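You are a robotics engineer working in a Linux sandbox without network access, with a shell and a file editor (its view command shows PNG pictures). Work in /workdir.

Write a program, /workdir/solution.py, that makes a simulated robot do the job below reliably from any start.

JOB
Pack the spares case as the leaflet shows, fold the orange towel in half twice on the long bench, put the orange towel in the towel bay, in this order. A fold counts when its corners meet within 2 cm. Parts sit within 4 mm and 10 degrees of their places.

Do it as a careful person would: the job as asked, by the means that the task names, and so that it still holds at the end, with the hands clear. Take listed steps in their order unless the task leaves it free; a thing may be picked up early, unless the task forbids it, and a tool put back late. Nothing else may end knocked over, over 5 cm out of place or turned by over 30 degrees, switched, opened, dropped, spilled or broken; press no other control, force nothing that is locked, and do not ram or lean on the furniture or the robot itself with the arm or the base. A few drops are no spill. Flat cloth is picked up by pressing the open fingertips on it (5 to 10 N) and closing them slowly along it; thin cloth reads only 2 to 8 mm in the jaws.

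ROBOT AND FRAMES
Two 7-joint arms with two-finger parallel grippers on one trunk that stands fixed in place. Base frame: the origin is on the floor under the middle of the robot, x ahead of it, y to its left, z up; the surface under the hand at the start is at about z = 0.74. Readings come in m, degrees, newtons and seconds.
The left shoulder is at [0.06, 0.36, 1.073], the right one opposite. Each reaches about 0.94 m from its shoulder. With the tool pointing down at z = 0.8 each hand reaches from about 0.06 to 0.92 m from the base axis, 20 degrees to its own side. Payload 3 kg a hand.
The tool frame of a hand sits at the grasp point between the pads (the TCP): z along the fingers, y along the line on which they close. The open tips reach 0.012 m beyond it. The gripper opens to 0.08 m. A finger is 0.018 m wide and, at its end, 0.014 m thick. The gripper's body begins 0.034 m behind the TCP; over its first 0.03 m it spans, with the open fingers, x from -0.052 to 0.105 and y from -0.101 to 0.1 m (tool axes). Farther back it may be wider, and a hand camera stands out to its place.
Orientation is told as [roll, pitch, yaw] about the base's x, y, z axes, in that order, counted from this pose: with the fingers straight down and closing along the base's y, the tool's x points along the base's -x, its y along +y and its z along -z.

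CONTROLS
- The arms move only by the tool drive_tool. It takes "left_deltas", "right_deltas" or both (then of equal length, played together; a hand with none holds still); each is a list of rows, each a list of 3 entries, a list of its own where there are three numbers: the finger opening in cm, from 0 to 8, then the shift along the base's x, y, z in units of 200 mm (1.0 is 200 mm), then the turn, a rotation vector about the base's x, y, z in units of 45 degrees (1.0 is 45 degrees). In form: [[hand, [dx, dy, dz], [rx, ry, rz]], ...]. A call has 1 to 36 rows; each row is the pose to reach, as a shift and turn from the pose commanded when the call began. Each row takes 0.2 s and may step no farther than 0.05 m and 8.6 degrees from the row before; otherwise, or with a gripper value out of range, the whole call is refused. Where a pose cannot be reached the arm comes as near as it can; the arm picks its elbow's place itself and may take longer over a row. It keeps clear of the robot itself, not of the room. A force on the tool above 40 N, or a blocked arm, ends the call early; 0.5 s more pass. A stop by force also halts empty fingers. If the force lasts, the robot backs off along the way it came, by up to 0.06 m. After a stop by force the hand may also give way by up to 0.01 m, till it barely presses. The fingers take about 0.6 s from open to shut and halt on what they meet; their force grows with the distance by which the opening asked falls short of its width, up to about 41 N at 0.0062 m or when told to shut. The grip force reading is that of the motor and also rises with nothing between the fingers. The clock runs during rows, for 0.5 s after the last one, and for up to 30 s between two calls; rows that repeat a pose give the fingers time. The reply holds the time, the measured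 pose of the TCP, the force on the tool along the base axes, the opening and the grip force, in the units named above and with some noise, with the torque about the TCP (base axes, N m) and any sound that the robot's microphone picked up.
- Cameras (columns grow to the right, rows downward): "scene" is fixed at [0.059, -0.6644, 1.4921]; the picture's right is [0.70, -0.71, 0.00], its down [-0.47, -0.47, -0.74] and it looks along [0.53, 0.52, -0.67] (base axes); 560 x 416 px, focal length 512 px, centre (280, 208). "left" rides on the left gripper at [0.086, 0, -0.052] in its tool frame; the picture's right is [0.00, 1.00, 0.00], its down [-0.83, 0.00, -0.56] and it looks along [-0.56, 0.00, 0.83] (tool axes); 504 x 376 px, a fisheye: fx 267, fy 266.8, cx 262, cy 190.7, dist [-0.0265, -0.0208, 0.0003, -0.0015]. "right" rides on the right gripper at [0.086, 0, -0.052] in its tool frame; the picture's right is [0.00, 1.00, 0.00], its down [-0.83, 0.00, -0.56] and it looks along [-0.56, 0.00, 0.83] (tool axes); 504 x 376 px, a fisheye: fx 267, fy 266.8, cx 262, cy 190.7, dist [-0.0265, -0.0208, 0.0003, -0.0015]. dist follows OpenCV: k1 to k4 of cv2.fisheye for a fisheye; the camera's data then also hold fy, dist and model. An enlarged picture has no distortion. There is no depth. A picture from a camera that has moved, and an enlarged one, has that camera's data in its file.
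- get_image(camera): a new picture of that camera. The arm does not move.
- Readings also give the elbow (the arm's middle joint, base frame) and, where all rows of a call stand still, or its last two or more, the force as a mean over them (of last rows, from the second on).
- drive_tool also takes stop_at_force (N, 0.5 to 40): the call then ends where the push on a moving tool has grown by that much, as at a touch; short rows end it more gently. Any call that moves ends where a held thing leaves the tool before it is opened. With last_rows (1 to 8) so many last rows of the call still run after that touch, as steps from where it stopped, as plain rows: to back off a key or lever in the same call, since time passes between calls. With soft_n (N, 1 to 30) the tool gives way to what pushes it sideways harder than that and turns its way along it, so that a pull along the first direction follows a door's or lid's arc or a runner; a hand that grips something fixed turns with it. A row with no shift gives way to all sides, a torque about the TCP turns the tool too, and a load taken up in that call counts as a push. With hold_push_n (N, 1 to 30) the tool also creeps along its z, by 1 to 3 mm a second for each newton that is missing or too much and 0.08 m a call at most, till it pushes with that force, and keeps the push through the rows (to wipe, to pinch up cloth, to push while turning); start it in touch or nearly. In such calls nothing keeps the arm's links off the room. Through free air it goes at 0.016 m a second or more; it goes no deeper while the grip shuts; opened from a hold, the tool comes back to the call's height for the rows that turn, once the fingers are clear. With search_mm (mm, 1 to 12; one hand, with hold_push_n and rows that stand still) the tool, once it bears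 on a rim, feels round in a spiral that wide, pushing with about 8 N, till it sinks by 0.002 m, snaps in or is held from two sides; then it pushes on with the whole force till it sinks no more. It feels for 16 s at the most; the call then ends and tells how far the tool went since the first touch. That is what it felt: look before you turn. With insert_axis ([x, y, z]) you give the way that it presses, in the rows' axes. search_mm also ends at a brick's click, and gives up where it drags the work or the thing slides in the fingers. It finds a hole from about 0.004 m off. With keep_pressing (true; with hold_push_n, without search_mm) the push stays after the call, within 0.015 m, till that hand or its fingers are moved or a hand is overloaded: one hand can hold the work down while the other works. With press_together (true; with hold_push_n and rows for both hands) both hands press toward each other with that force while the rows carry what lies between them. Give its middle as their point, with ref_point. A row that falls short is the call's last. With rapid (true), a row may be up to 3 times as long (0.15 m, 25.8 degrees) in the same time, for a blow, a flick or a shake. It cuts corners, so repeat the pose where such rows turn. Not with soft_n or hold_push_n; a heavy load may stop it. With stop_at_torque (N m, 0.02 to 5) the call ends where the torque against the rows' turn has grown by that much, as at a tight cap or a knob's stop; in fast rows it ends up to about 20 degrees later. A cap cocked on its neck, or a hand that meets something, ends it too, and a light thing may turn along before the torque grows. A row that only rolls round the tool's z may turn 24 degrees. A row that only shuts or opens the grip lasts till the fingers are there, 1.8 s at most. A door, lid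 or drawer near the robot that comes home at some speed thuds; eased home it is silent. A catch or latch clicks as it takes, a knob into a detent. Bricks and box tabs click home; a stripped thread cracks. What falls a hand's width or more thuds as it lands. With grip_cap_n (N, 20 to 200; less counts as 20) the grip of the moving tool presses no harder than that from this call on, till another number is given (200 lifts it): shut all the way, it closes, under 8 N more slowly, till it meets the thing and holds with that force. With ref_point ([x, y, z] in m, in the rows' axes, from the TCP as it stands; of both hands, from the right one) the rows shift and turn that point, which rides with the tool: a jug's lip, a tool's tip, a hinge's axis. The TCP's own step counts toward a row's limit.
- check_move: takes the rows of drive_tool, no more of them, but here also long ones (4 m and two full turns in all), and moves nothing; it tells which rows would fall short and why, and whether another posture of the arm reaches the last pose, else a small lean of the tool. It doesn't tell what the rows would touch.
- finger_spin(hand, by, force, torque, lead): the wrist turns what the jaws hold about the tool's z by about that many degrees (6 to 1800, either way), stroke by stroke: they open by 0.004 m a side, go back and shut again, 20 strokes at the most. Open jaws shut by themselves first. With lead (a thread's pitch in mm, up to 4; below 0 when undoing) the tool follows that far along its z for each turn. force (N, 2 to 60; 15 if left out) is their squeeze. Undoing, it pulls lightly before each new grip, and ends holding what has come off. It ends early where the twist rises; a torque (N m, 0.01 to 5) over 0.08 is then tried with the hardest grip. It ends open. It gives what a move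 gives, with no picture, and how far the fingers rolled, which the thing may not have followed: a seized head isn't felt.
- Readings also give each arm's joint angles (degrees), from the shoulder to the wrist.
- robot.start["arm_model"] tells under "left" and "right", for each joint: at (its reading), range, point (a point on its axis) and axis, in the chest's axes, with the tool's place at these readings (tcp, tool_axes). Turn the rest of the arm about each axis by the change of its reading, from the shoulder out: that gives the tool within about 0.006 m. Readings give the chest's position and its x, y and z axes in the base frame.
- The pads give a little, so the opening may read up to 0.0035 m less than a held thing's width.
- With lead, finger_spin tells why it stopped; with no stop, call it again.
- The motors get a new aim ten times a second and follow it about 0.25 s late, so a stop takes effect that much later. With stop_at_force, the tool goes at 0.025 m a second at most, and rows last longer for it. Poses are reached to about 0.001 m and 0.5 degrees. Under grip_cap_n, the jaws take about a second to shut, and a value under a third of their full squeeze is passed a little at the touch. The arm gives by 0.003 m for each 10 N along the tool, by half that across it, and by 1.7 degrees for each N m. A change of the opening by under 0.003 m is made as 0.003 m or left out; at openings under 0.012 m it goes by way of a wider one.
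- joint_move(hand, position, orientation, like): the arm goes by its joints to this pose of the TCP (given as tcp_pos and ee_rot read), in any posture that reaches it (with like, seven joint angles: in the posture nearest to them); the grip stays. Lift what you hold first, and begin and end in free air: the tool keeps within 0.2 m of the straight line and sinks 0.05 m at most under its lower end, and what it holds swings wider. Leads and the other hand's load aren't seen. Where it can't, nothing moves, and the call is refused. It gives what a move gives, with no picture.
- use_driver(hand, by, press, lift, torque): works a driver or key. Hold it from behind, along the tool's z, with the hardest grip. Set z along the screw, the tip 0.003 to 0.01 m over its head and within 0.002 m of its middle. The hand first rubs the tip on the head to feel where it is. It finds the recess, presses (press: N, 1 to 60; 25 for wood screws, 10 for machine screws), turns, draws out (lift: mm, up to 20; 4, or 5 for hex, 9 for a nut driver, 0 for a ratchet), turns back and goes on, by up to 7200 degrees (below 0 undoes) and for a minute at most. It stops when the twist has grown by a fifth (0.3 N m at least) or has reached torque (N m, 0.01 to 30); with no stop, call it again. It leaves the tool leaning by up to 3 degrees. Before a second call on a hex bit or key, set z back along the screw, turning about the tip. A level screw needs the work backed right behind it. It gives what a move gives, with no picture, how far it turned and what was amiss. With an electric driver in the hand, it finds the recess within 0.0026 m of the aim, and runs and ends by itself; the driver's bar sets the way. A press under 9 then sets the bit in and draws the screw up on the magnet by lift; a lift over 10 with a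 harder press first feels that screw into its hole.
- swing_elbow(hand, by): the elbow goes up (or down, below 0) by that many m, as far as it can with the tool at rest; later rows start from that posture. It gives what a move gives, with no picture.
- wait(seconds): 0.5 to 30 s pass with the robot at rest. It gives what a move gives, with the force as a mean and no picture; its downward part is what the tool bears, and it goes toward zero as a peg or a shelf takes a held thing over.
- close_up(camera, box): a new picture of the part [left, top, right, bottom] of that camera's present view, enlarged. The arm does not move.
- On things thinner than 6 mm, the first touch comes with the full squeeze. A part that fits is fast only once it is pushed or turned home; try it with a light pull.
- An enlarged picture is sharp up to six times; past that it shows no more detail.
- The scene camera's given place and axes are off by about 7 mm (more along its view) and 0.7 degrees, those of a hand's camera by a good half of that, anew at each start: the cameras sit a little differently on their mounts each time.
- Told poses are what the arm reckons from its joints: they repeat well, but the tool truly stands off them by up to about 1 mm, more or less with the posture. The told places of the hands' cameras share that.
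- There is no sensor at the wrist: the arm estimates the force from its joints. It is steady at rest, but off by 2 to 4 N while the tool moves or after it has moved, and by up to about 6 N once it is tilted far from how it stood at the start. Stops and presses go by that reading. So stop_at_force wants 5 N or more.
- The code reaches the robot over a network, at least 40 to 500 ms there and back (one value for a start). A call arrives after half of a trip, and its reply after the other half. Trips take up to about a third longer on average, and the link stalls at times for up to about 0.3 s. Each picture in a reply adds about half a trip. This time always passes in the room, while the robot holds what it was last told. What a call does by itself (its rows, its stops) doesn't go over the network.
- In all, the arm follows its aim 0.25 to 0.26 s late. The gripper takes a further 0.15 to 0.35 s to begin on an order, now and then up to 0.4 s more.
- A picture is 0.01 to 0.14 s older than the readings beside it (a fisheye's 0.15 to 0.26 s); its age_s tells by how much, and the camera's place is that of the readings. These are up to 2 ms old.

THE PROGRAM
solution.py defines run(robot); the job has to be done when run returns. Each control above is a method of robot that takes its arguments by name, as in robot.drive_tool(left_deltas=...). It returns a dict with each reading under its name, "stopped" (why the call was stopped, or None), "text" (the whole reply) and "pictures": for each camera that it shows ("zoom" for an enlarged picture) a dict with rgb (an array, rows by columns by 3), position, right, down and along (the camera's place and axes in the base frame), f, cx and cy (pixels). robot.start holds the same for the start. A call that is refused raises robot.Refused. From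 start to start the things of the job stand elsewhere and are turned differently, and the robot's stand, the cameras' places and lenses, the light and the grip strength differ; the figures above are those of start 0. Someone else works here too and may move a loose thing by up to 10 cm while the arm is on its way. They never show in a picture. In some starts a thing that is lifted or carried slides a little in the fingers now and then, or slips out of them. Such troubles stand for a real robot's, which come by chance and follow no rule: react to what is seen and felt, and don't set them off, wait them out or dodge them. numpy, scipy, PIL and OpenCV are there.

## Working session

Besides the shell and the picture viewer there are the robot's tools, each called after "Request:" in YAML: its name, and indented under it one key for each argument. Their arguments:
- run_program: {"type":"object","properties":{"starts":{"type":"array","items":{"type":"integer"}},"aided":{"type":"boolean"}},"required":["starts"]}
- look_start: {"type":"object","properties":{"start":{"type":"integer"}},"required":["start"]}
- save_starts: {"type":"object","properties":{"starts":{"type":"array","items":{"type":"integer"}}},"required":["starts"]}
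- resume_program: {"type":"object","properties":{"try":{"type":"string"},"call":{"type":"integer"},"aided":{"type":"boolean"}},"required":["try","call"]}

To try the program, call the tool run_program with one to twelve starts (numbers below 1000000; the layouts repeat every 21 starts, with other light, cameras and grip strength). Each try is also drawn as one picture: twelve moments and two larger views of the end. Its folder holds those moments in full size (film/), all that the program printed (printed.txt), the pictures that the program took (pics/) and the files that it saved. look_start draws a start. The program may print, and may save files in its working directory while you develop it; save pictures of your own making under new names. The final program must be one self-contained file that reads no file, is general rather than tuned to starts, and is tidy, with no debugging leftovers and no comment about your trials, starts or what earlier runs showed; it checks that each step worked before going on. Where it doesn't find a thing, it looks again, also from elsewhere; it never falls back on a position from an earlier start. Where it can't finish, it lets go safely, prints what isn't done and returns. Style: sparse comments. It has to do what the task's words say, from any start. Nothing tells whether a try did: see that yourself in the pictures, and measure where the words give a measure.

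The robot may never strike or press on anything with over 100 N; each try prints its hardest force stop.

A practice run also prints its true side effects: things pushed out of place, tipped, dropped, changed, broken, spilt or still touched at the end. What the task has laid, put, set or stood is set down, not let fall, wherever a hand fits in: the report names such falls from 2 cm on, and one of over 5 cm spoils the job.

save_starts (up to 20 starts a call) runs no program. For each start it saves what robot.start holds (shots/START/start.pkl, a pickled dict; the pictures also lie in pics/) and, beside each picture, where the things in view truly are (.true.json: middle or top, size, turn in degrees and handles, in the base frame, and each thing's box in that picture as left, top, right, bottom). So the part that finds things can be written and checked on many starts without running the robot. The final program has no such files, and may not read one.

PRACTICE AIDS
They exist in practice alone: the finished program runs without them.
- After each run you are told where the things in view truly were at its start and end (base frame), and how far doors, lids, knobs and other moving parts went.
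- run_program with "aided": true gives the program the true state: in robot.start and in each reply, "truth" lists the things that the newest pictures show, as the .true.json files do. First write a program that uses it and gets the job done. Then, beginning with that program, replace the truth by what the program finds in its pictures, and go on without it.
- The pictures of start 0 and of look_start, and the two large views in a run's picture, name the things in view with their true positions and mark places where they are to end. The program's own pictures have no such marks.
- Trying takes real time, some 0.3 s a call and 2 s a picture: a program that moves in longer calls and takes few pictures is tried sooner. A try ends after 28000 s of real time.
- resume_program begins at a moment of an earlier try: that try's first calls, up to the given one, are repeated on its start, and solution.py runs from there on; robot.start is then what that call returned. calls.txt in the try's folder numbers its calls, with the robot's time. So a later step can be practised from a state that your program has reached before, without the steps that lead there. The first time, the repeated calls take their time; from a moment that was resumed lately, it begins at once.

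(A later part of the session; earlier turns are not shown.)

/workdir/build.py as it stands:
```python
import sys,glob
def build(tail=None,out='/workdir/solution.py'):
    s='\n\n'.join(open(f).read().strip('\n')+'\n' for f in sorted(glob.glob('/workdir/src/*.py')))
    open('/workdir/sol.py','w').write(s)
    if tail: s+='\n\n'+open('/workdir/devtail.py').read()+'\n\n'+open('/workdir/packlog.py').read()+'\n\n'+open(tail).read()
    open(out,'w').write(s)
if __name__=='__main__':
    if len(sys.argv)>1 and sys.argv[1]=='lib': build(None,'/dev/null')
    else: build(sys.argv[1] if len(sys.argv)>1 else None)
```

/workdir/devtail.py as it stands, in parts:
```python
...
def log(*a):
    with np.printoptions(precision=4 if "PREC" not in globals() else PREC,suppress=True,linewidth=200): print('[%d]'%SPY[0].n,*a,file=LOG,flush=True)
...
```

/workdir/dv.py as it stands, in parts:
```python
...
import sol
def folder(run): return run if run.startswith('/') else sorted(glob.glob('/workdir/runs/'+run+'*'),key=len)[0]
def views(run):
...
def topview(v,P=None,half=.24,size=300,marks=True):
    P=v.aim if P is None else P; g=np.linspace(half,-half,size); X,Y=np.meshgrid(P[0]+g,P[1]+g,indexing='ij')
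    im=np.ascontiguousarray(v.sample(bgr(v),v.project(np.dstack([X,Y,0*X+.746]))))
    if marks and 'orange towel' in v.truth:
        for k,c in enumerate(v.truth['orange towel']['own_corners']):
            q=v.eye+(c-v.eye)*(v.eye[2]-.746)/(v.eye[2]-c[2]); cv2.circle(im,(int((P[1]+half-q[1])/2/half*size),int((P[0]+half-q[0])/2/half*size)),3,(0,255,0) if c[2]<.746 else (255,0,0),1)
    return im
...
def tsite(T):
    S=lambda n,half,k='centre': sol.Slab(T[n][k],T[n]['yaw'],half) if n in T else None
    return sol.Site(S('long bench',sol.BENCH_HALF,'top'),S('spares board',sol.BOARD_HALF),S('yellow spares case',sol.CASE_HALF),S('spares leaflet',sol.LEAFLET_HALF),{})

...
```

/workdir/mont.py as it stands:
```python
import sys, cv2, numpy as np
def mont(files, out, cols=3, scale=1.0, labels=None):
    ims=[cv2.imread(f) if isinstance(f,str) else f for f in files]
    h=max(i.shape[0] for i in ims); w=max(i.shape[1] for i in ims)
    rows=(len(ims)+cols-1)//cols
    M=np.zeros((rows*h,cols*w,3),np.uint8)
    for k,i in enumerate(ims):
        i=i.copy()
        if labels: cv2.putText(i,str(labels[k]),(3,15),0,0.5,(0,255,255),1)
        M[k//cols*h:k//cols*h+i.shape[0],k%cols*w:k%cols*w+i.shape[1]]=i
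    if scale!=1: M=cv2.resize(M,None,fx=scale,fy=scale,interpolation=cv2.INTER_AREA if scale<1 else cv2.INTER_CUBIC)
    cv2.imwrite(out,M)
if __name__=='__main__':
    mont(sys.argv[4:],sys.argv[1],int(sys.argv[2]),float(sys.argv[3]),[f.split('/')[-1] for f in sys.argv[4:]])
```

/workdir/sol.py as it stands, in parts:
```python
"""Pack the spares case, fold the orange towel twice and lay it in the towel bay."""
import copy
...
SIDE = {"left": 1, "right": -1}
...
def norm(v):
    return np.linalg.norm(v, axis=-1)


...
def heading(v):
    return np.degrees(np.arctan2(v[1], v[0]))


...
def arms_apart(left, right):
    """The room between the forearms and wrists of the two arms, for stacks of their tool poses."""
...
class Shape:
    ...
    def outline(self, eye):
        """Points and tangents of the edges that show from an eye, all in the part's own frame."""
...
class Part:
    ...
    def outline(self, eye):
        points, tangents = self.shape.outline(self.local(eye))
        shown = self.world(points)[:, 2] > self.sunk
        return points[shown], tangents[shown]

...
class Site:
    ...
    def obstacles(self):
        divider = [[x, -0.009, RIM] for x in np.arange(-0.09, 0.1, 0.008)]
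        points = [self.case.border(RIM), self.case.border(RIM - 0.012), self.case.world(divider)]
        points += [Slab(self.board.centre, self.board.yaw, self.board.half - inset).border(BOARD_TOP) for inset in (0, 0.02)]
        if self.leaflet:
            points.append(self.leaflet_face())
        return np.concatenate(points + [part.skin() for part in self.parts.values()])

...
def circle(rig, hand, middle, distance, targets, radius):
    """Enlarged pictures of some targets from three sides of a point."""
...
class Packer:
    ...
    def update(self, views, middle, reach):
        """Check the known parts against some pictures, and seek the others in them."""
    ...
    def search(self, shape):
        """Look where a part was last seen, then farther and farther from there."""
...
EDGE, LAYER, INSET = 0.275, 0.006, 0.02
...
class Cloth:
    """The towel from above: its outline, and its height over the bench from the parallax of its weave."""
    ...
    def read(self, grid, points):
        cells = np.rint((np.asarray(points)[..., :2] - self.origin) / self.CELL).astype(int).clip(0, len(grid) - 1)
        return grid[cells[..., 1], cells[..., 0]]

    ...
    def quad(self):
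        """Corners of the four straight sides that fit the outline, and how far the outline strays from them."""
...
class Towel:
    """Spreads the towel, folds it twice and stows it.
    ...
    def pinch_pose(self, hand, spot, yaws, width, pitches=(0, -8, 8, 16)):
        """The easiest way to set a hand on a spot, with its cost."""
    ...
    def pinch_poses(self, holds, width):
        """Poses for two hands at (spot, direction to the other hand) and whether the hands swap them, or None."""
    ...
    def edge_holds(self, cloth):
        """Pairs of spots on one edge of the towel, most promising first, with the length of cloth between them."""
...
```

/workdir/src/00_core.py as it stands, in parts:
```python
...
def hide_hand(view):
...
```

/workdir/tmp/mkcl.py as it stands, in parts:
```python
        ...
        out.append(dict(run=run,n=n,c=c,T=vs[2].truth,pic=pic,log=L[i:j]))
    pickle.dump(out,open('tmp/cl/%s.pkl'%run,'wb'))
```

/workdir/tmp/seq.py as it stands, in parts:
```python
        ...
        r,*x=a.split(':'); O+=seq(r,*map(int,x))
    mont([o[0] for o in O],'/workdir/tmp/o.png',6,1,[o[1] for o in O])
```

```bash
cd /workdir && cat > tmp/e1.py <<'EOF'
import sys,pickle,glob; sys.path.insert(0,'/workdir')
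from dv import *
from sol import *
np.set_printoptions(suppress=True,precision=3,linewidth=200)
def towel_for(T,line=90):
    t=Towel.__new__(Towel); t.site=tsite(T); t.obstacles=t.site.obstacles(); t.missed=[]; t.barred=[]; t.line=line
    return t
if __name__=='__main__':
  d=pickle.load(open('tmp/cl/105_start24.pkl','rb')); print(d[0]['T']['orange towel']); print(d[0]['T'].get('spares board'))
  for f in sys.argv[1:]:
    D=pickle.load(open('tmp/cl/%s.pkl'%f,'rb')); TT={}
    for d in D: TT.update(d['T'])
    if not all(k in TT for k in ('long bench','spares board','yellow spares case')): print(f,'no site',list(TT)); continue
    t=towel_for(TT); print('==',f)
    for d in D:
        c=d['c']; C=np.array(d['T']['orange towel']['own_corners'])
        cs=[]
        for k in c.corners:
            e=norm((C-k.point)[:,:2]); 
            if k.score>.05 or e.min()<.012: cs.append('%s:%.2f'%(e.argmin() if e.min()<.014 else 'x',k.score))
        out=[]
        for holds,span in t.edge_holds(c)[:4]:
            swap = 1 if holds[0][0][1] > holds[1][0][1] else -1
            chord = swap * (holds[0][0] - holds[1][0])
            found=[t.pinch_pose(hand, spot, [heading(way)], .04) for hand,(spot,way) in zip(SIDE,holds[::swap])]
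            poses,costs=zip(*found)
            ids=''.join(str(e.argmin()) if e.min()<.05 else 'x' for e in [norm((C-s)[:,:2]) for s,_ in holds])
            out.append('%s h%.0f L%.0f c%.2f a%.0f%s'%(ids,heading(chord),norm(chord)*1000,max(costs),arms_apart(*poses)*1000,'*' if t.pinch_poses(holds,.04) else ''))
        print(d['n'],'A%.2f'%(c.mask.sum()*c.CELL**2/EDGE**2),' '.join(cs),'|',' ; '.join(out))
EOF
python3 build.py lib >/dev/null; python3 tmp/e1.py 105_start24 105_start35 105_start22 105_start30 2>&1 | cut -c1-220
```

```text
{'name': 'orange towel', 'centre': [0.614, 0.007, 0.762], 'corners': [[0.538, -0.034, 0.757], [0.663, -0.104, 0.76], [0.694, -0.051, 0.781], [0.596, 0.108, 0.765]], 'top_z': 0.815, 'own_corners': [[0.587, -0.037, 0.743],
{'name': 'spares board', 'centre': [0.52, 0.286, 0.748], 'size': [0.16, 0.31, 0.016], 'yaw': -90.0, 'tilt': 0, 'foot_top_z': [0.74, 0.756]}
== 105_start24
337 A0.32 3:0.05 x:0.16 1:0.00 | 
352 A0.47 0:0.81 3:0.73 x:0.10 2:0.96 | 23 h20 L219 c0.44 a55 ; 20 h3 L175 c0.44 a-1 ; 20 h2 L175 c0.44 a-2 ; 20 h4 L173 c0.44 a-1
367 A0.54 x:0.15 0:0.08 1:0.89 2:0.02 | 12 h20 L203 c0.44 a41 ; x1 h109 L168 c0.27 a58* ; xx h160 L239 c0.53 a74
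382 A0.48 3:0.69 2:0.10 x:0.23 | 1x h151 L136 c0.18 a-11 ; 01 h19 L180 c0.34 a21
397 A0.49 1:0.00 x:0.06 | 
412 A0.35 3:0.00 1:0.00 | 
427 A0.46 3:0.00 2:0.00 0:0.59 1:0.79 | 01 h16 L153 c0.30 a-3 ; x1 h14 L125 c0.35 a-22 ; 10 h16 L124 c0.57 a30
442 A0.45 3:0.00 x:0.11 | 
455 A0.44 x:0.06 3:0.03 x:0.09 | 
470 A0.45 3:0.01 x:0.06 1:0.32 | 1x h138 L89 c0.34 a-54
485 A0.42 3:0.00 2:0.05 | 
501 A0.37 1:0.75 x:0.10 3:0.66 | 13 h171 L205 c0.22 a1 ; 31 h177 L195 c0.55 a19
516 A0.54 3:0.73 x:0.08 | 32 h135 L166 c0.29 a56*
533 A0.95 3:0.75 1:0.58 0:0.87 | 03 h3 L236 c0.39 a26 ; 10 h92 L233 c0.97 a123 ; 03 h2 L232 c0.39 a22 ; 10 h92 L230 c0.85 a120*
550 A1.02 3:0.85 2:0.82 1:0.92 0:0.94 | 10 h89 L234 c0.51 a86* ; 03 h179 L237 c0.26 a11 ; 21 h0 L234 c0.75 a-10 ; 32 h90 L236 c0.04 a126*
588 A0.62 0:0.86 1:0.02 2:0.02 x:0.15 | 01 h91 L224 c0.00 a114* ; x0 h168 L128 c0.20 a-30
605 A0.68 0:0.76 1:0.06 2:0.00 x:0.10 3:0.86 | 30 h156 L211 c0.29 a54 ; 3x h151 L187 c0.29 a46 ; 01 h91 L231 c0.00 a121* ; x0 h162 L166 c0.20 a10
622 A0.69 0:0.86 1:0.06 2:0.02 x:0.14 3:0.91 | 30 h156 L216 c0.30 a57 ; 30 h153 L196 c0.30 a51 ; 01 h91 L227 c0.00 a117* ; x0 h160 L186 c0.19 a26
640 A1.04 0:0.81 1:0.90 2:0.88 3:0.88 | 12 h179 L236 c1.16 a29 ; 23 h89 L237 c0.44 a90* ; 01 h90 L237 c0.18 a127* ; 30 h179 L238 c0.21 a5
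== 105_start35
225 A0.39 3:0.86 1:0.01 | 03 h164 L90 c0.67 a-59
238 A0.54 0:0.87 1:0.09 2:0.95 x:0.13 | 02 h91 L186 c0.36 a76* ; 30 h162 L161 c0.31 a-21 ; 2x h12 L94 c0.39 a-30 ; 30 h162 L168 c0.31 a-17
257 A0.42 2:0.70 | 
272 A0.38 0:0.00 3:0.12 2:0.00 | 
287 A0.35 0:0.79 2:0.19 | 01 h19 L180 c0.80 a-4
302 A0.45 1:0.87 x:0.06 2:0.02 0:0.94 | x1 h155 L148 c0.48 a-24 ; 01 h143 L156 c0.48 a6 ; 10 h143 L154 c0.53 a3
317 A0.47 1:0.96 x:0.06 2:0.01 0:0.97 | x1 h154 L150 c0.49 a-21 ; 01 h137 L158 c0.49 a17 ; 10 h138 L156 c0.54 a15
332 A0.48 2:0.00 0:0.14 | 
347 A0.51 1:0.01 2:0.00 0:0.00 | 
363 A0.36 2:0.88 0:0.00 | x2 h6 L227 c0.90 a-33
376 A0.31 2:0.04 x:0.06 | 
392 A0.37 3:0.87 | 23 h167 L147 c0.43 a-42
407 A0.39 3:0.87 x:0.08 | 23 h164 L150 c0.42 a-37
423 A0.50 1:0.00 x:0.06 | 
438 A0.41 x:0.09 3:0.04 1:0.00 | 
453 A0.44 3:0.79 1:0.00 | 23 h33 L118 c0.95 a8
474 A0.45 1:0.13 2:0.50 | 03 h23 L195 c0.44 a10
489 A0.59 2:0.67 0:0.09 | 
502 A0.55 0:0.89 1:0.93 x:0.06 | 01 h128 L217 c0.93 a91 ; 01 h128 L208 c0.93 a84 ; 01 h127 L207 c0.76 a83* ; 1x h33 L117 c1.21 a7
521 A1.02 0:0.81 1:0.95 2:0.96 3:0.96 | 23 h91 L239 c0.44 a91* ; 12 h1 L233 c0.67 a14 ; 30 h1 L236 c1.66 a12 ; 01 h91 L237 c1.35 a127
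538 A0.99 0:0.84 1:0.94 2:0.94 3:0.89 | 12 h178 L237 c0.14 a3 ; 01 h86 L237 c0.45 a127* ; 23 h88 L227 c0.45 a45* ; 30 h176 L228 c0.46 a-28
576 A1.01 0:0.87 3:0.83 2:0.97 1:0.90 | 21 h4 L233 c0.41 a14 ; 10 h94 L238 c0.52 a128* ; 32 h94 L231 c1.96 a119 ; 03 h6 L233 c1.99 a37
593 A1.02 3:0.94 2:0.80 1:0.96 0:0.93 | 10 h89 L237 c0.53 a52* ; 03 h1 L234 c1.52 a-25 ; 21 h1 L234 c0.50 a29 ; 32 h90 L238 c0.18 a128*
== 105_start22
341 A0.39 3:0.35 1:0.01 | 
354 A0.41 1:0.71 3:0.04 | 10 h129 L152 c0.00 a34
367 A0.39 2:0.29 3:0.04 | 12 h164 L153 c0.29 a-19
388 A0.48 1:0.10 2:0.01 | 
404 A0.43 0:0.06 2:0.92 | 12 h160 L178 c0.32 a20
420 A0.47 1:0.95 | x1 h110 L150 c0.06 a40* ; 32 h20 L145 c0.44 a11
435 A0.47 0:0.79 3:0.69 x:0.10 | 02 h66 L161 c0.30 a51* ; x0 h159 L133 c0.25 a-22
454 A0.68 0:0.13 2:0.94 1:0.88 | 21 h58 L225 c0.95 a115 ; 21 h56 L214 c0.95 a104 ; 10 h164 L224 c0.00 a7 ; 21 h60 L210 c0.52 a100*
470 A0.68 0:0.60 2:0.88 1:0.86 | 21 h54 L228 c1.17 a118 ; 10 h160 L227 c0.00 a19 ; 21 h53 L212 c1.17 a102 ; 10 h159 L221 c0.00 a19
487 A0.69 x:0.07 2:0.84 1:0.83 | 21 h59 L192 c0.93 a82 ; 10 h154 L234 c0.00 a42 ; 31 h61 L133 c0.41 a23* ; 12 h57 L166 c1.40 a56
506 A1.02 0:0.74 3:0.77 2:0.89 1:0.58 | 32 h179 L236 c0.29 a11 ; 03 h89 L233 c0.07 a123* ; 21 h90 L239 c0.44 a54* ; 10 h180 L233 c0.16 a-24
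575 A0.22 1:0.00 | 
591 A0.31 2:0.97 | 13 h170 L120 c0.27 a-36
606 A0.52 1:0.20 0:0.94 3:0.86 | 32 h12 L175 c0.22 a-1 ; 13 h77 L187 c0.46 a77* ; 10 h49 L161 c0.46 a51* ; 31 h75 L171 c0.42 a61*
624 A0.49 1:0.16 2:0.86 | 21 h131 L206 c0.00 a72* ; 32 h30 L191 c0.65 a53 ; 21 h133 L210 c0.00 a72* ; x1 h135 L185 c0.00 a47*
641 A0.99 0:0.91 3:0.86 2:0.87 1:0.66 | 03 h87 L234 c0.12 a124* ; 32 h179 L235 c0.28 a10 ; 10 h177 L222 c0.20 a-25 ; 21 h90 L226 c0.42 a42
== 105_start30
307 A0.30 3:0.16 1:0.01 | 
322 A0.50 2:0.87 0:0.90 1:0.00 x:0.09 | 20 h32 L163 c0.38 a16 ; x0 h20 L182 c0.51 a23 ; 20 h33 L146 c0.38 a-2 ; x2 h126 L129 c0.46 a16*
340 A0.96 1:0.96 0:0.85 3:0.83 2:0.51 | 10 h78 L234 c0.00 a124* ; 03 h172 L234 c0.54 a40 ; 32 h84 L221 c0.51 a111* ; 21 h169 L214 c0.20 a18
357 A1.03 1:0.96 0:0.86 3:0.90 2:0.86 | 10 h89 L239 c0.00 a129* ; 21 h0 L239 c0.52 a12 ; 03 h0 L239 c0.11 a-0 ; 32 h89 L237 c0.34 a52*
408 A0.22  | 
423 A0.26 3:0.04 1:0.00 | 
438 A0.35 x:0.06 x:0.11 2:0.09 | 
453 A0.32 x:0.09 | 
468 A0.45 3:0.00 x:0.06 1:0.00 | 
481 A0.49 3:0.87 1:0.00 | 32 h128 L142 c0.16 a32*
498 A0.82 3:0.80 2:0.79 | 23 h1 L237 c0.51 a31 ; 23 h1 L227 c0.49 a28 ; 23 h180 L233 c0.18 a1 ; 12 h90 L167 c0.51 a57*
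515 A1.00 3:0.84 0:0.92 1:0.95 2:0.97 | 12 h89 L228 c0.54 a80* ; 01 h0 L231 c0.05 a-8 ; 23 h178 L237 c0.14 a4 ; 30 h91 L234 c0.00 a124*
564 A0.41 0:0.18 3:0.06 | 
579 A0.36 2:0.78 x:0.07 0:0.00 | 32 h2 L175 c0.30 a-7
594 A0.44 0:0.00 1:0.82 | 12 h19 L170 c0.45 a24
609 A0.75 0:0.66 3:0.74 2:0.03 1:0.08 | 03 h53 L203 c0.82 a20 ; 10 h151 L203 c1.06 a21 ; x3 h53 L129 c0.11 a19* ; 30 h53 L178 c1.06 a82
```

```bash
cd /workdir && cat > tmp/e2.py <<'EOF'
import re,glob,sys
for d in sorted(glob.glob('/workdir/runs/10[35]_*')):
    L=open(d+'/log.txt').read().split('\n'); s=''; 
    for l in L:
        m=re.search(r'LOOK (\d) t=(\d+).*TRUE d \[(.*?)\]',l)
        if m:
            k=m.group(1); D=list(map(int,m.group(3).split()))
            s+=('\n   ' if k!='1' and s[-1:]!='\n' and last=='1' else '')+(' [%s]'%k if k!='1' else ' FLAT' if D[0]>250 else ' .'); last=k
        elif 'lift ' in l and 'ph ' not in l and '[(' in l:
            s+=' '+('' if 'True' in l else '!')+'/'.join('%.1f'%(g*1000) for h,q,g in eval(l[l.index('[('):]))
        elif 'ARC' in l: s+=' F'
    print(d[-12:],s)
EOF
python3 tmp/e2.py
```

```text
/103_start11  F . 7.7 . 4.6/4.6 FLAT F 6.2/4.8
    [2] F 10.1 [4] 19.2 [4] 5.0 . 4.6/3.6 FLAT F 5.0/4.8
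    [2] F 8.4 [4] 13.9 [4] 4.8 . 10.8 . 4.8 . 4.8/2.4 .
/103_start16  F F F F F F . 5.1 . 4.8/4.2 FLAT F 4.2/3.7
    [2] F 10.9 [4] 15.0 [4] 8.8 . 4.2 .
/103_start17  F F F F . !41.8 . 4.2 . 4.0/4.0 . 4.2/4.2 . 4.2 . 7.0 . 3.8/5.0 . 4.0/4.2 . 4.0/4.0 FLAT F 4.4/4.4
/103_start18  . 4.4 . 4.3 . 4.1 . 4.8 . 8.8 . !39.9/39.8 . 4.1/3.7 . 4.6 . 4.6 . 4.4/4.4 FLAT F 4.6/6.5
    [2] F 8.7 [4] 18.5 [4] 4.9 . !41.8 . 3.9 .
s/103_start2  F . 10.1 . 4.2/4.2 FLAT F 4.4/4.4
    [2] F 9.4 [4] 16.4 [4] 9.9 . 6.2 . 4.7 . 2.6 . !42.1 . 4.2 . 4.4/4.4
s/103_start5  . 5.6 . 4.3/5.0 . 6.6/4.3 . 4.0/4.3 . 4.0/4.0 FLAT F 4.3/4.3
    [2] F 8.3 [4] 17.5 [4] 4.3 . 5.3/4.0 FLAT F 4.0/5.0
    [2] F 6.9 [4] 15.5 [4] 11.6 . 4.0 .
s/103_start6  . 8.1 . 4.2/5.1 . 3.0 . 3.9 . 6.6 . !39.6/39.9 . 4.8/4.5 FLAT F 7.5/4.8
    [2] F 9.0 [4] 4.2 . 4.2/4.5 . 4.2/4.2 FLAT F 4.8/4.8
    [2] F 9.9 [4] 17.4 [4]
s/103_start7  F F F F . 4.8 . 4.4/4.4 FLAT F 4.8/4.4
    [2] F 8.8 [4] 18.0 [4] 12.6 . 3.4 . 6.8 . 4.4 . 3.7 . 5.4/4.4
/105_start21  F . 7.0 . !40.2/40.6 . 4.3/4.3 . 4.3/4.3 FLAT F 5.9/4.3
    [2] 4.3/4.3 FLAT F 4.3/4.3
    [2] F 7.4 [4] 4.3 . 2.0 . 4.3/4.3 FLAT F 4.7/4.3
    [2] F 8.2 [4] 3.9 . 4.3/4.3 FLAT F 4.3/4.7
    [2] F 6.2 [4] 3.9 . 9.0 . 4.7 . 4.3 . 4.3 . 3.9/5.1 FLAT F 4.7/4.7
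    [2] 4.3/8.6 . 4.3/8.6 . 4.3/6.6 . 4.3/5.5
/105_start22  F F F F F . 4.5 . 4.5 . 7.3 . 3.4 . 4.5 . 4.2 . 3.1/4.2 . !39.8/40.3 . 8.1/4.2 . 4.2/4.5 FLAT F 4.5/4.8
    [2] F 7.3 [4] 17.6 [4] 10.9 . 8.7 . 4.2 . 4.5/3.9 . 4.5/5.0 FLAT F 4.5/4.5
    [2] 4.2/9.0
/105_start24  F F F F F F . 4.4 . 4.1 . 4.1 . 5.6 . 8.5 . 3.2 . 4.1 . 8.7 . 7.9 . 4.2 . 9.1 . 4.2 . 5.0/4.1 . 4.2/4.0 FLAT F 4.4/4.3
    [2] 8.4/4.2 . 6.0/4.1 . 5.2/4.2 . 4.4/4.2 FLAT F 6.5/4.2
    [2] F 8.4 [4]
/105_start25  F F F . 6.4 . 4.8 . 4.6 . 4.4/3.3 FLAT F 5.1/4.6
    [2] [2] [2] [4] 4.6 . 4.4/4.6 . 4.4/3.7 FLAT F !49.9/49.7 . 4.4/4.4 FLAT F 4.8/4.6
    [2] F 8.6 [4] 3.7 . 4.6 . 4.4 . 7.9/7.3 . 7.9 . 8.4/4.6 . 4.4/4.4 . 4.2/4.6
/105_start29  F . 4.1 . 8.5 . 4.1/3.9 FLAT F 6.2/3.7
    [2] 6.7/4.1 . 6.0/4.8 . 6.7/3.9 . 2.8/3.9 . !42.1 . 4.6 . 4.1 . 3.9/3.7 . !40.0/40.0 . 2.5/3.9 . 4.1 . 3.9/3.9 . 3.9/4.1 . 4.1/3.9 . 4.1/4.1 FLAT F 4.6/3.9
    [2] F 6.4 [4] 16.8 [4] 4.4 . 4.4/4.1 FLAT F 4.1/3.0
    [2] 8.5/5.1
/105_start30  F . 7.0 . 2.9/4.9 . 3.8/4.1 FLAT F 2.9/4.1
    [2] F 7.5 [4] 9.6 . 8.1 . 8.4 . 5.2 . 6.7 . 4.6 . 4.1/4.1 . 3.5/4.1 FLAT F 4.1/2.9
    [2] F 8.1 [4] 4.3 . 8.1 . 4.1 . 4.1 . 4.1/4.1
/105_start31  . !42.1 . !39.8/40.3 . 4.4/4.4 . 4.6/4.6 FLAT F 4.4/3.2
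    [2] F 7.4 [4] 17.7 [4]
/105_start33  . 9.0 . !40.3/40.0 . 6.5/4.0 . 4.3/4.3 FLAT F 6.1/5.4
    [2] 4.3/6.5 . 4.3/4.7 FLAT F 4.3/4.7
    [2] F 7.6 [4] 9.0 . 6.5 . 4.3/3.2 FLAT F 4.7/4.7
    [2] F 7.6 [4] 17.6 [4] 4.7 . 4.3 . 4.7 . 4.7 . 7.9 . 7.2 . 4.7 . 2.9 . 4.3/4.3 . 4.3/3.2 . 3.2/3.2 FLAT F 4.7/4.3
    [2] F 11.9 [4]
/105_start34  F . 4.4 . 4.4/4.0 FLAT F 4.4/5.2
    [2] 4.0/9.2 . 4.0/9.6 . 4.0/8.8 . 4.0/9.6 . 4.0/10.0 . 4.0/6.0 . 4.0/8.0 . 4.4/9.6 . 4.4/8.0 . 4.0/7.6 . 4.0/5.6 . 4.4/6.4 . 4.4/8.0 . 4.0/7.2 . 4.0/6.8 . 4.4/7.2 . 4.0/7.2 . 4.0/8.8 . 4.0/8.4 . 4.0/8.8 . 4.0/8.8 . 4.0/8.8
/105_start35  F . 4.1 . 4.1/4.1 . 4.6 . 13.6 . 2.6 . !42.0 . 4.3 . 4.6 . 6.1 . 5.5 . 2.9 . !41.8 . 3.2 . 6.4 . 6.7 . 4.6 . 4.6 . 6.1 . 4.6/4.1 FLAT 3.8/4.1 FLAT F 5.5/6.1
    [2] 4.1/7.5 FLAT 3.5/4.1 FLAT F 4.6/4.3
    [2] F 8.1 [4] 17.7 [4]
```

```bash
cd /workdir && for d in runs/105_start3[01345]; do echo "== $d"; grep 'LOOK 4\|STACK\|STRIP\|put_away\|  ARC' $d/log.txt | cut -c1-150; done; grep -n 'def park' -A22 src/00_core.py; cat > tmp/e3.py <<'EOF'
import sys,re; sys.path.insert(0,'/workdir')
from dv import *
cv2.setNumThreads(1)
O=[];Lb=[];S=[]
for run in sys.argv[1:]:
    L=open(folder(run)+'/log.txt').read().split('\n')
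    ns=[int(l[1:l.index(']')]) for l in L if 'LOOK 4' in l and re.search(r't=\d+ \[ *[\d.]+ +-0\.[3-9]',l)]
    if not ns: continue
    A=views(run); V=[v for v in A if v.by=='look']
    for n in ns:
        vs=[v for v in V if v.n<=n][-3:]
        for v in vs: sol.hide_hand(v)
        c=sol.Cloth(vs,vs[0].aim,.0168); half,size=.12,300; P=c.centre
        im=topview(vs[2],P,half,size); px=lambda q: (int((P[1]+half-q[1])/2/half*size),int((P[0]+half-q[0])/2/half*size))
        for q in c.outline: cv2.circle(im,px(q),0,(255,255,255),-1)
        Q,st=c.quad(); cv2.polylines(im,[np.int32([px(q) for q in Q])],True,(255,0,0),1)
        r=cv2.minAreaRect(np.float32(c.outline[:,:2]))[1]
        O.append(im); Lb.append('%s:%d %.0fx%.0f a%.2f'%(run[4:],n,r[0]*1000,r[1]*1000,c.mask.sum()*c.CELL**2/(sol.EDGE/2)**2))
mont(O,'/workdir/tmp/o.png',5,1,Lb)
EOF
time python3 tmp/e3.py 103_start11 103_start16 103_start18 103_start2 103_start5 103_start6 103_start7 105_start22 105_start29 105_start31 105_start33 105_start35
```

```text
== runs/105_start30
[357]   ARC ['l', 'r'] camera v 0 pitch 0 roll 33
[376]   STRIP est [[11, -12], [14, 6]] gap 16.1 TRUE [[12, -14], [13, 6]] A moved [[-1, -3], [1, -5]] err [[1, -2], [0, 0], [1, -1], [0, -1]]
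[376]   ARC ['l'] camera v 1 pitch 0 roll 38
[391] LOOK 4 t=992 [0.479 0.076] sides [150 139 143 144] stray 9 TRUE d [ 8 13 19 19 25 33] z [ 7 11 20  5]
[393]   STACK est [[13, -13], [30, -13], [18, -18]] gap 32.4 32.4 TRUE [[11, -15], [30, -13], [18, -18]] gap 32.7 A'-aim [15, -6] A moved [-2, 3]
[515]   ARC ['l', 'r'] camera v -0 pitch 0 roll 33
[534]   STRIP est [[7, -11], [7, -2]] gap 15.7 TRUE [[7, -11], [8, -5]] A moved [[2, -3], [-8, -7]] err [[0, -1], [0, -1], [1, 3], [2, 0]]
[534]   ARC ['l'] camera v -1 pitch 0 roll 38
[549] LOOK 4 t=1485 [0.478 0.098] sides [151 139 142 147] stray 15 TRUE d [11 14 16 26 30 40] z [10  3 17  7]
[551]   STACK est [[10, -11], [35, -17], [19, -16]] gap 38.5 38.5 TRUE [[7, -9], [36, -17], [22, -14]] gap 39.8 A'-aim [21, -7] A moved [-4, 2]
== runs/105_start31
[376]   ARC ['l', 'r'] camera v -0 pitch 0 roll 33
[394]   STRIP est [[5, -6], [11, 6]] gap 13.2 TRUE [[3, -5], [11, 5]] A moved [[0, -7], [0, -8]] err [[-2, 0], [1, -1], [1, 1], [1, 0]]
[394]   ARC ['l'] camera v 1 pitch -11 roll 38
[409] LOOK 4 t=988 [ 0.505 -0.022] sides [151 132 134 136] stray 6 TRUE d [ 4  6  8  9 10 14] z [26  3 10 19]
[411]   STACK est [[5, -4], [10, -2], [-4, 0]] gap 14.1 14.1 TRUE [[4, -4], [8, -4], [-6, -5]] gap 14.0 A'-aim [-2, 1] A moved [2, 0]
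[432] LOOK 4 t=1047 [ 0.514 -0.573] sides [132 138 134 149] stray 9 TRUE d [ 4  7  9 10 11 14] z [31  8 15 24]
[434]   STACK est [[2, -14], [7, -12], [-7, -10]] gap 13.9 14.1 TRUE [[3, -3], [7, -9], [-7, -7]] gap 13.6
[434]   put_away True
== runs/105_start33
[296]   ARC ['l', 'r'] camera v -0 pitch -11 roll 33
[315]   STRIP est [[13, -4], [21, 25]] gap 25.1 TRUE [[16, -4], [23, 25]] A moved [[-2, -3], [-2, -10]] err [[3, 1], [-1, 1], [-1, 0], [1, 0]]
[350]   ARC ['l', 'r'] camera v 0 pitch -22 roll 25
[369]   STRIP est [[8, -12], [12, 7]] gap 13.9 TRUE [[7, -11], [13, 7]] A moved [[1, -3], [-4, -5]] err [[1, 0], [2, -1], [1, 0], [2, 0]]
[369]   ARC ['r'] camera v 1 pitch -11 roll 38
[381] LOOK 4 t=867 [ 0.641 -0.182] sides [147 137 133 153] stray 10 TRUE d [ 2 11 12 15 16 21] z [22 14  9  3]
[383]   STACK est [[8, -10], [23, -3], [6, -7]] gap 23.3 23.3 TRUE [[6, -10], [20, -6], [4, -10]] gap 20.9 A'-aim [8, 1] A moved [3, 1]
[431]   ARC ['l', 'r'] camera v 0 pitch -22 roll 33
[450]   STRIP est [[8, -6], [16, 14]] gap 15.5 TRUE [[10, -8], [16, 12]] A moved [[0, 0], [-1, -4]] err [[0, -1], [-1, 2], [-1, 0], [-1, -1]]
[450]   ARC ['r'] camera v -1 pitch 0 roll 38
[462] LOOK 4 t=1072 [ 0.638 -0.024] sides [133 145 141 141] stray 6 TRUE d [ 7  9 11 14 15 17] z [15 21  3  9]
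[464]   STACK est [[8, -6], [8, 2], [8, -10]] gap 13.2 13.2 TRUE [[13, -6], [11, 1], [10, -14]] gap 17.2 A'-aim [7, -2] A moved [-1, 2]
[484] LOOK 4 t=1124 [ 0.477 -0.376] sides [136 136 155 121] stray 8 TRUE d [ 3  8  8 16 23 23] z [21 28  8 16]
[486]   STACK est [[5, -6], [6, 13], [5, -10]] gap 23.5 23.5 TRUE [[-4, -7], [-3, 0], [1, -23]] gap 23.1
[494]   put_away False
[657]   ARC ['l', 'r'] camera v 0 pitch -22 roll 33
[676]   STRIP est [[12, -9], [12, 2]] gap 15.4 TRUE [[13, -9], [13, 2]] A moved [[1, -1], [-1, -3]] err [[0, 0], [-1, 0], [1, -1], [1, -1]]
[676]   ARC ['r'] camera v -1 pitch 0 roll 38
[690] LOOK 4 t=1686 [ 0.624 -0.025] sides [137 133 142 144] stray 6 TRUE d [ 6  7  7 12 13 17] z [17 11  3 22]
[692]   STACK est [[13, -10], [12, -4], [2, -6]] gap 16.7 16.7 TRUE [[14, -10], [8, -9], [2, -7]] gap 17.0 A'-aim [3, 0] A moved [3, 1]
== runs/105_start34
[275]   ARC ['l', 'r'] camera v 0 pitch 0 roll 33
[293]   STRIP est [[9, -8], [15, 20]] gap 21.4 TRUE [[7, -7], [16, 21]] A moved [[1, -9], [0, -8]] err [[-2, 0], [0, -1], [0, 0], [1, 1]]
== runs/105_start35
[538]   ARC ['l', 'r'] camera v 0 pitch -22 roll 25
[558]   STRIP est [[2, -21], [6, -6]] gap 21.2 TRUE [[1, -55], [15, -9]] A moved [[-5, 8], [-3, -12]] err [[-2, 0], [-1, 33], [-9, 2], [0, -1]]
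[593]   ARC ['l', 'r'] camera v 0 pitch -22 roll 25
[612]   STRIP est [[10, -2], [11, 11]] gap 16.4 TRUE [[9, -2], [12, 11]] A moved [[1, -9], [0, -8]] err [[-2, -1], [-1, -1], [-1, -2], [0, -2]]
[612]   ARC ['r'] camera v 1 pitch -22 roll 30
[624] LOOK 4 t=1485 [ 0.604 -0.246] sides [131 142 148 144] stray 6 TRUE d [ 5  5  9  9 12 14] z [ 8 16 22  3]
[626]   STACK est [[10, -2], [10, 4], [0, -1]] gap 11.6 11.6 TRUE [[9, -2], [9, 3], [-3, -4]] gap 13.9 A'-aim [1, 5] A moved [4, 2]
[646] LOOK 4 t=1538 [ 0.498 -0.624] sides [138 133 139 132] stray 5 TRUE d [ 4  4  5  8  9 13] z [14 22 28  8]
[648]   STACK est [[7, -2], [8, 5], [-3, -1]] gap 12.5 12.5 TRUE [[4, -1], [8, 0], [-5, -2]] gap 13.2
[648]   put_away True
375:    def park(self, *hands):
376-        """Take empty hands up and out to their sides, with the elbows up."""
377-        homes = {hand: (np.array([0.4, 0.63 * SIDE[hand], 1.05]), tool(0)) for hand in hands}
378-        away = [hand for hand in hands if self.miss(hand, *homes[hand]) > 0.02]
379-        if away and self.move_both({hand: [self.over(hand), homes[hand]] for hand in away}):
380-            for hand in away:
381-                self.move(hand, self.over(hand))
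382-                self.move(hand, homes[hand])
383-        for hand in away:
384-            bent = np.abs(self.now[hand + "_joint angles"])[[2, 4]].max() > 65
385-            if (bent or self.miss(hand, *homes[hand]) > 0.02) and not self.unwind(hand, *homes[hand]):
386-                raise Trouble(f"the {hand} arm cannot be parked")
387-
388-    def unwind(self, hand, p, R):
389-        """Go by the joints to a pose, with the elbow up and a little outward; whether the arm could."""
390-        wrist, *_, q7 = posture(hand, p, R)
391-        like = [-SIDE[hand] * heading(wrist - SHOULDER[hand]) - 24, 30, 22, 115, -20, 40, q7 + 14]
392-        angles = Rotation.from_matrix(R @ DOWNWARD).as_euler("xyz", degrees=True)
393-        try:
394-            self.now = self.robot.joint_move(hand=hand, position=p.tolist(), orientation=angles.tolist(),
395-                                             like=[float(q) for q in like])
396-        except self.robot.Refused:
397-            return False
real	0m22.202s
user	0m21.635s
sys	0m0.699s
```

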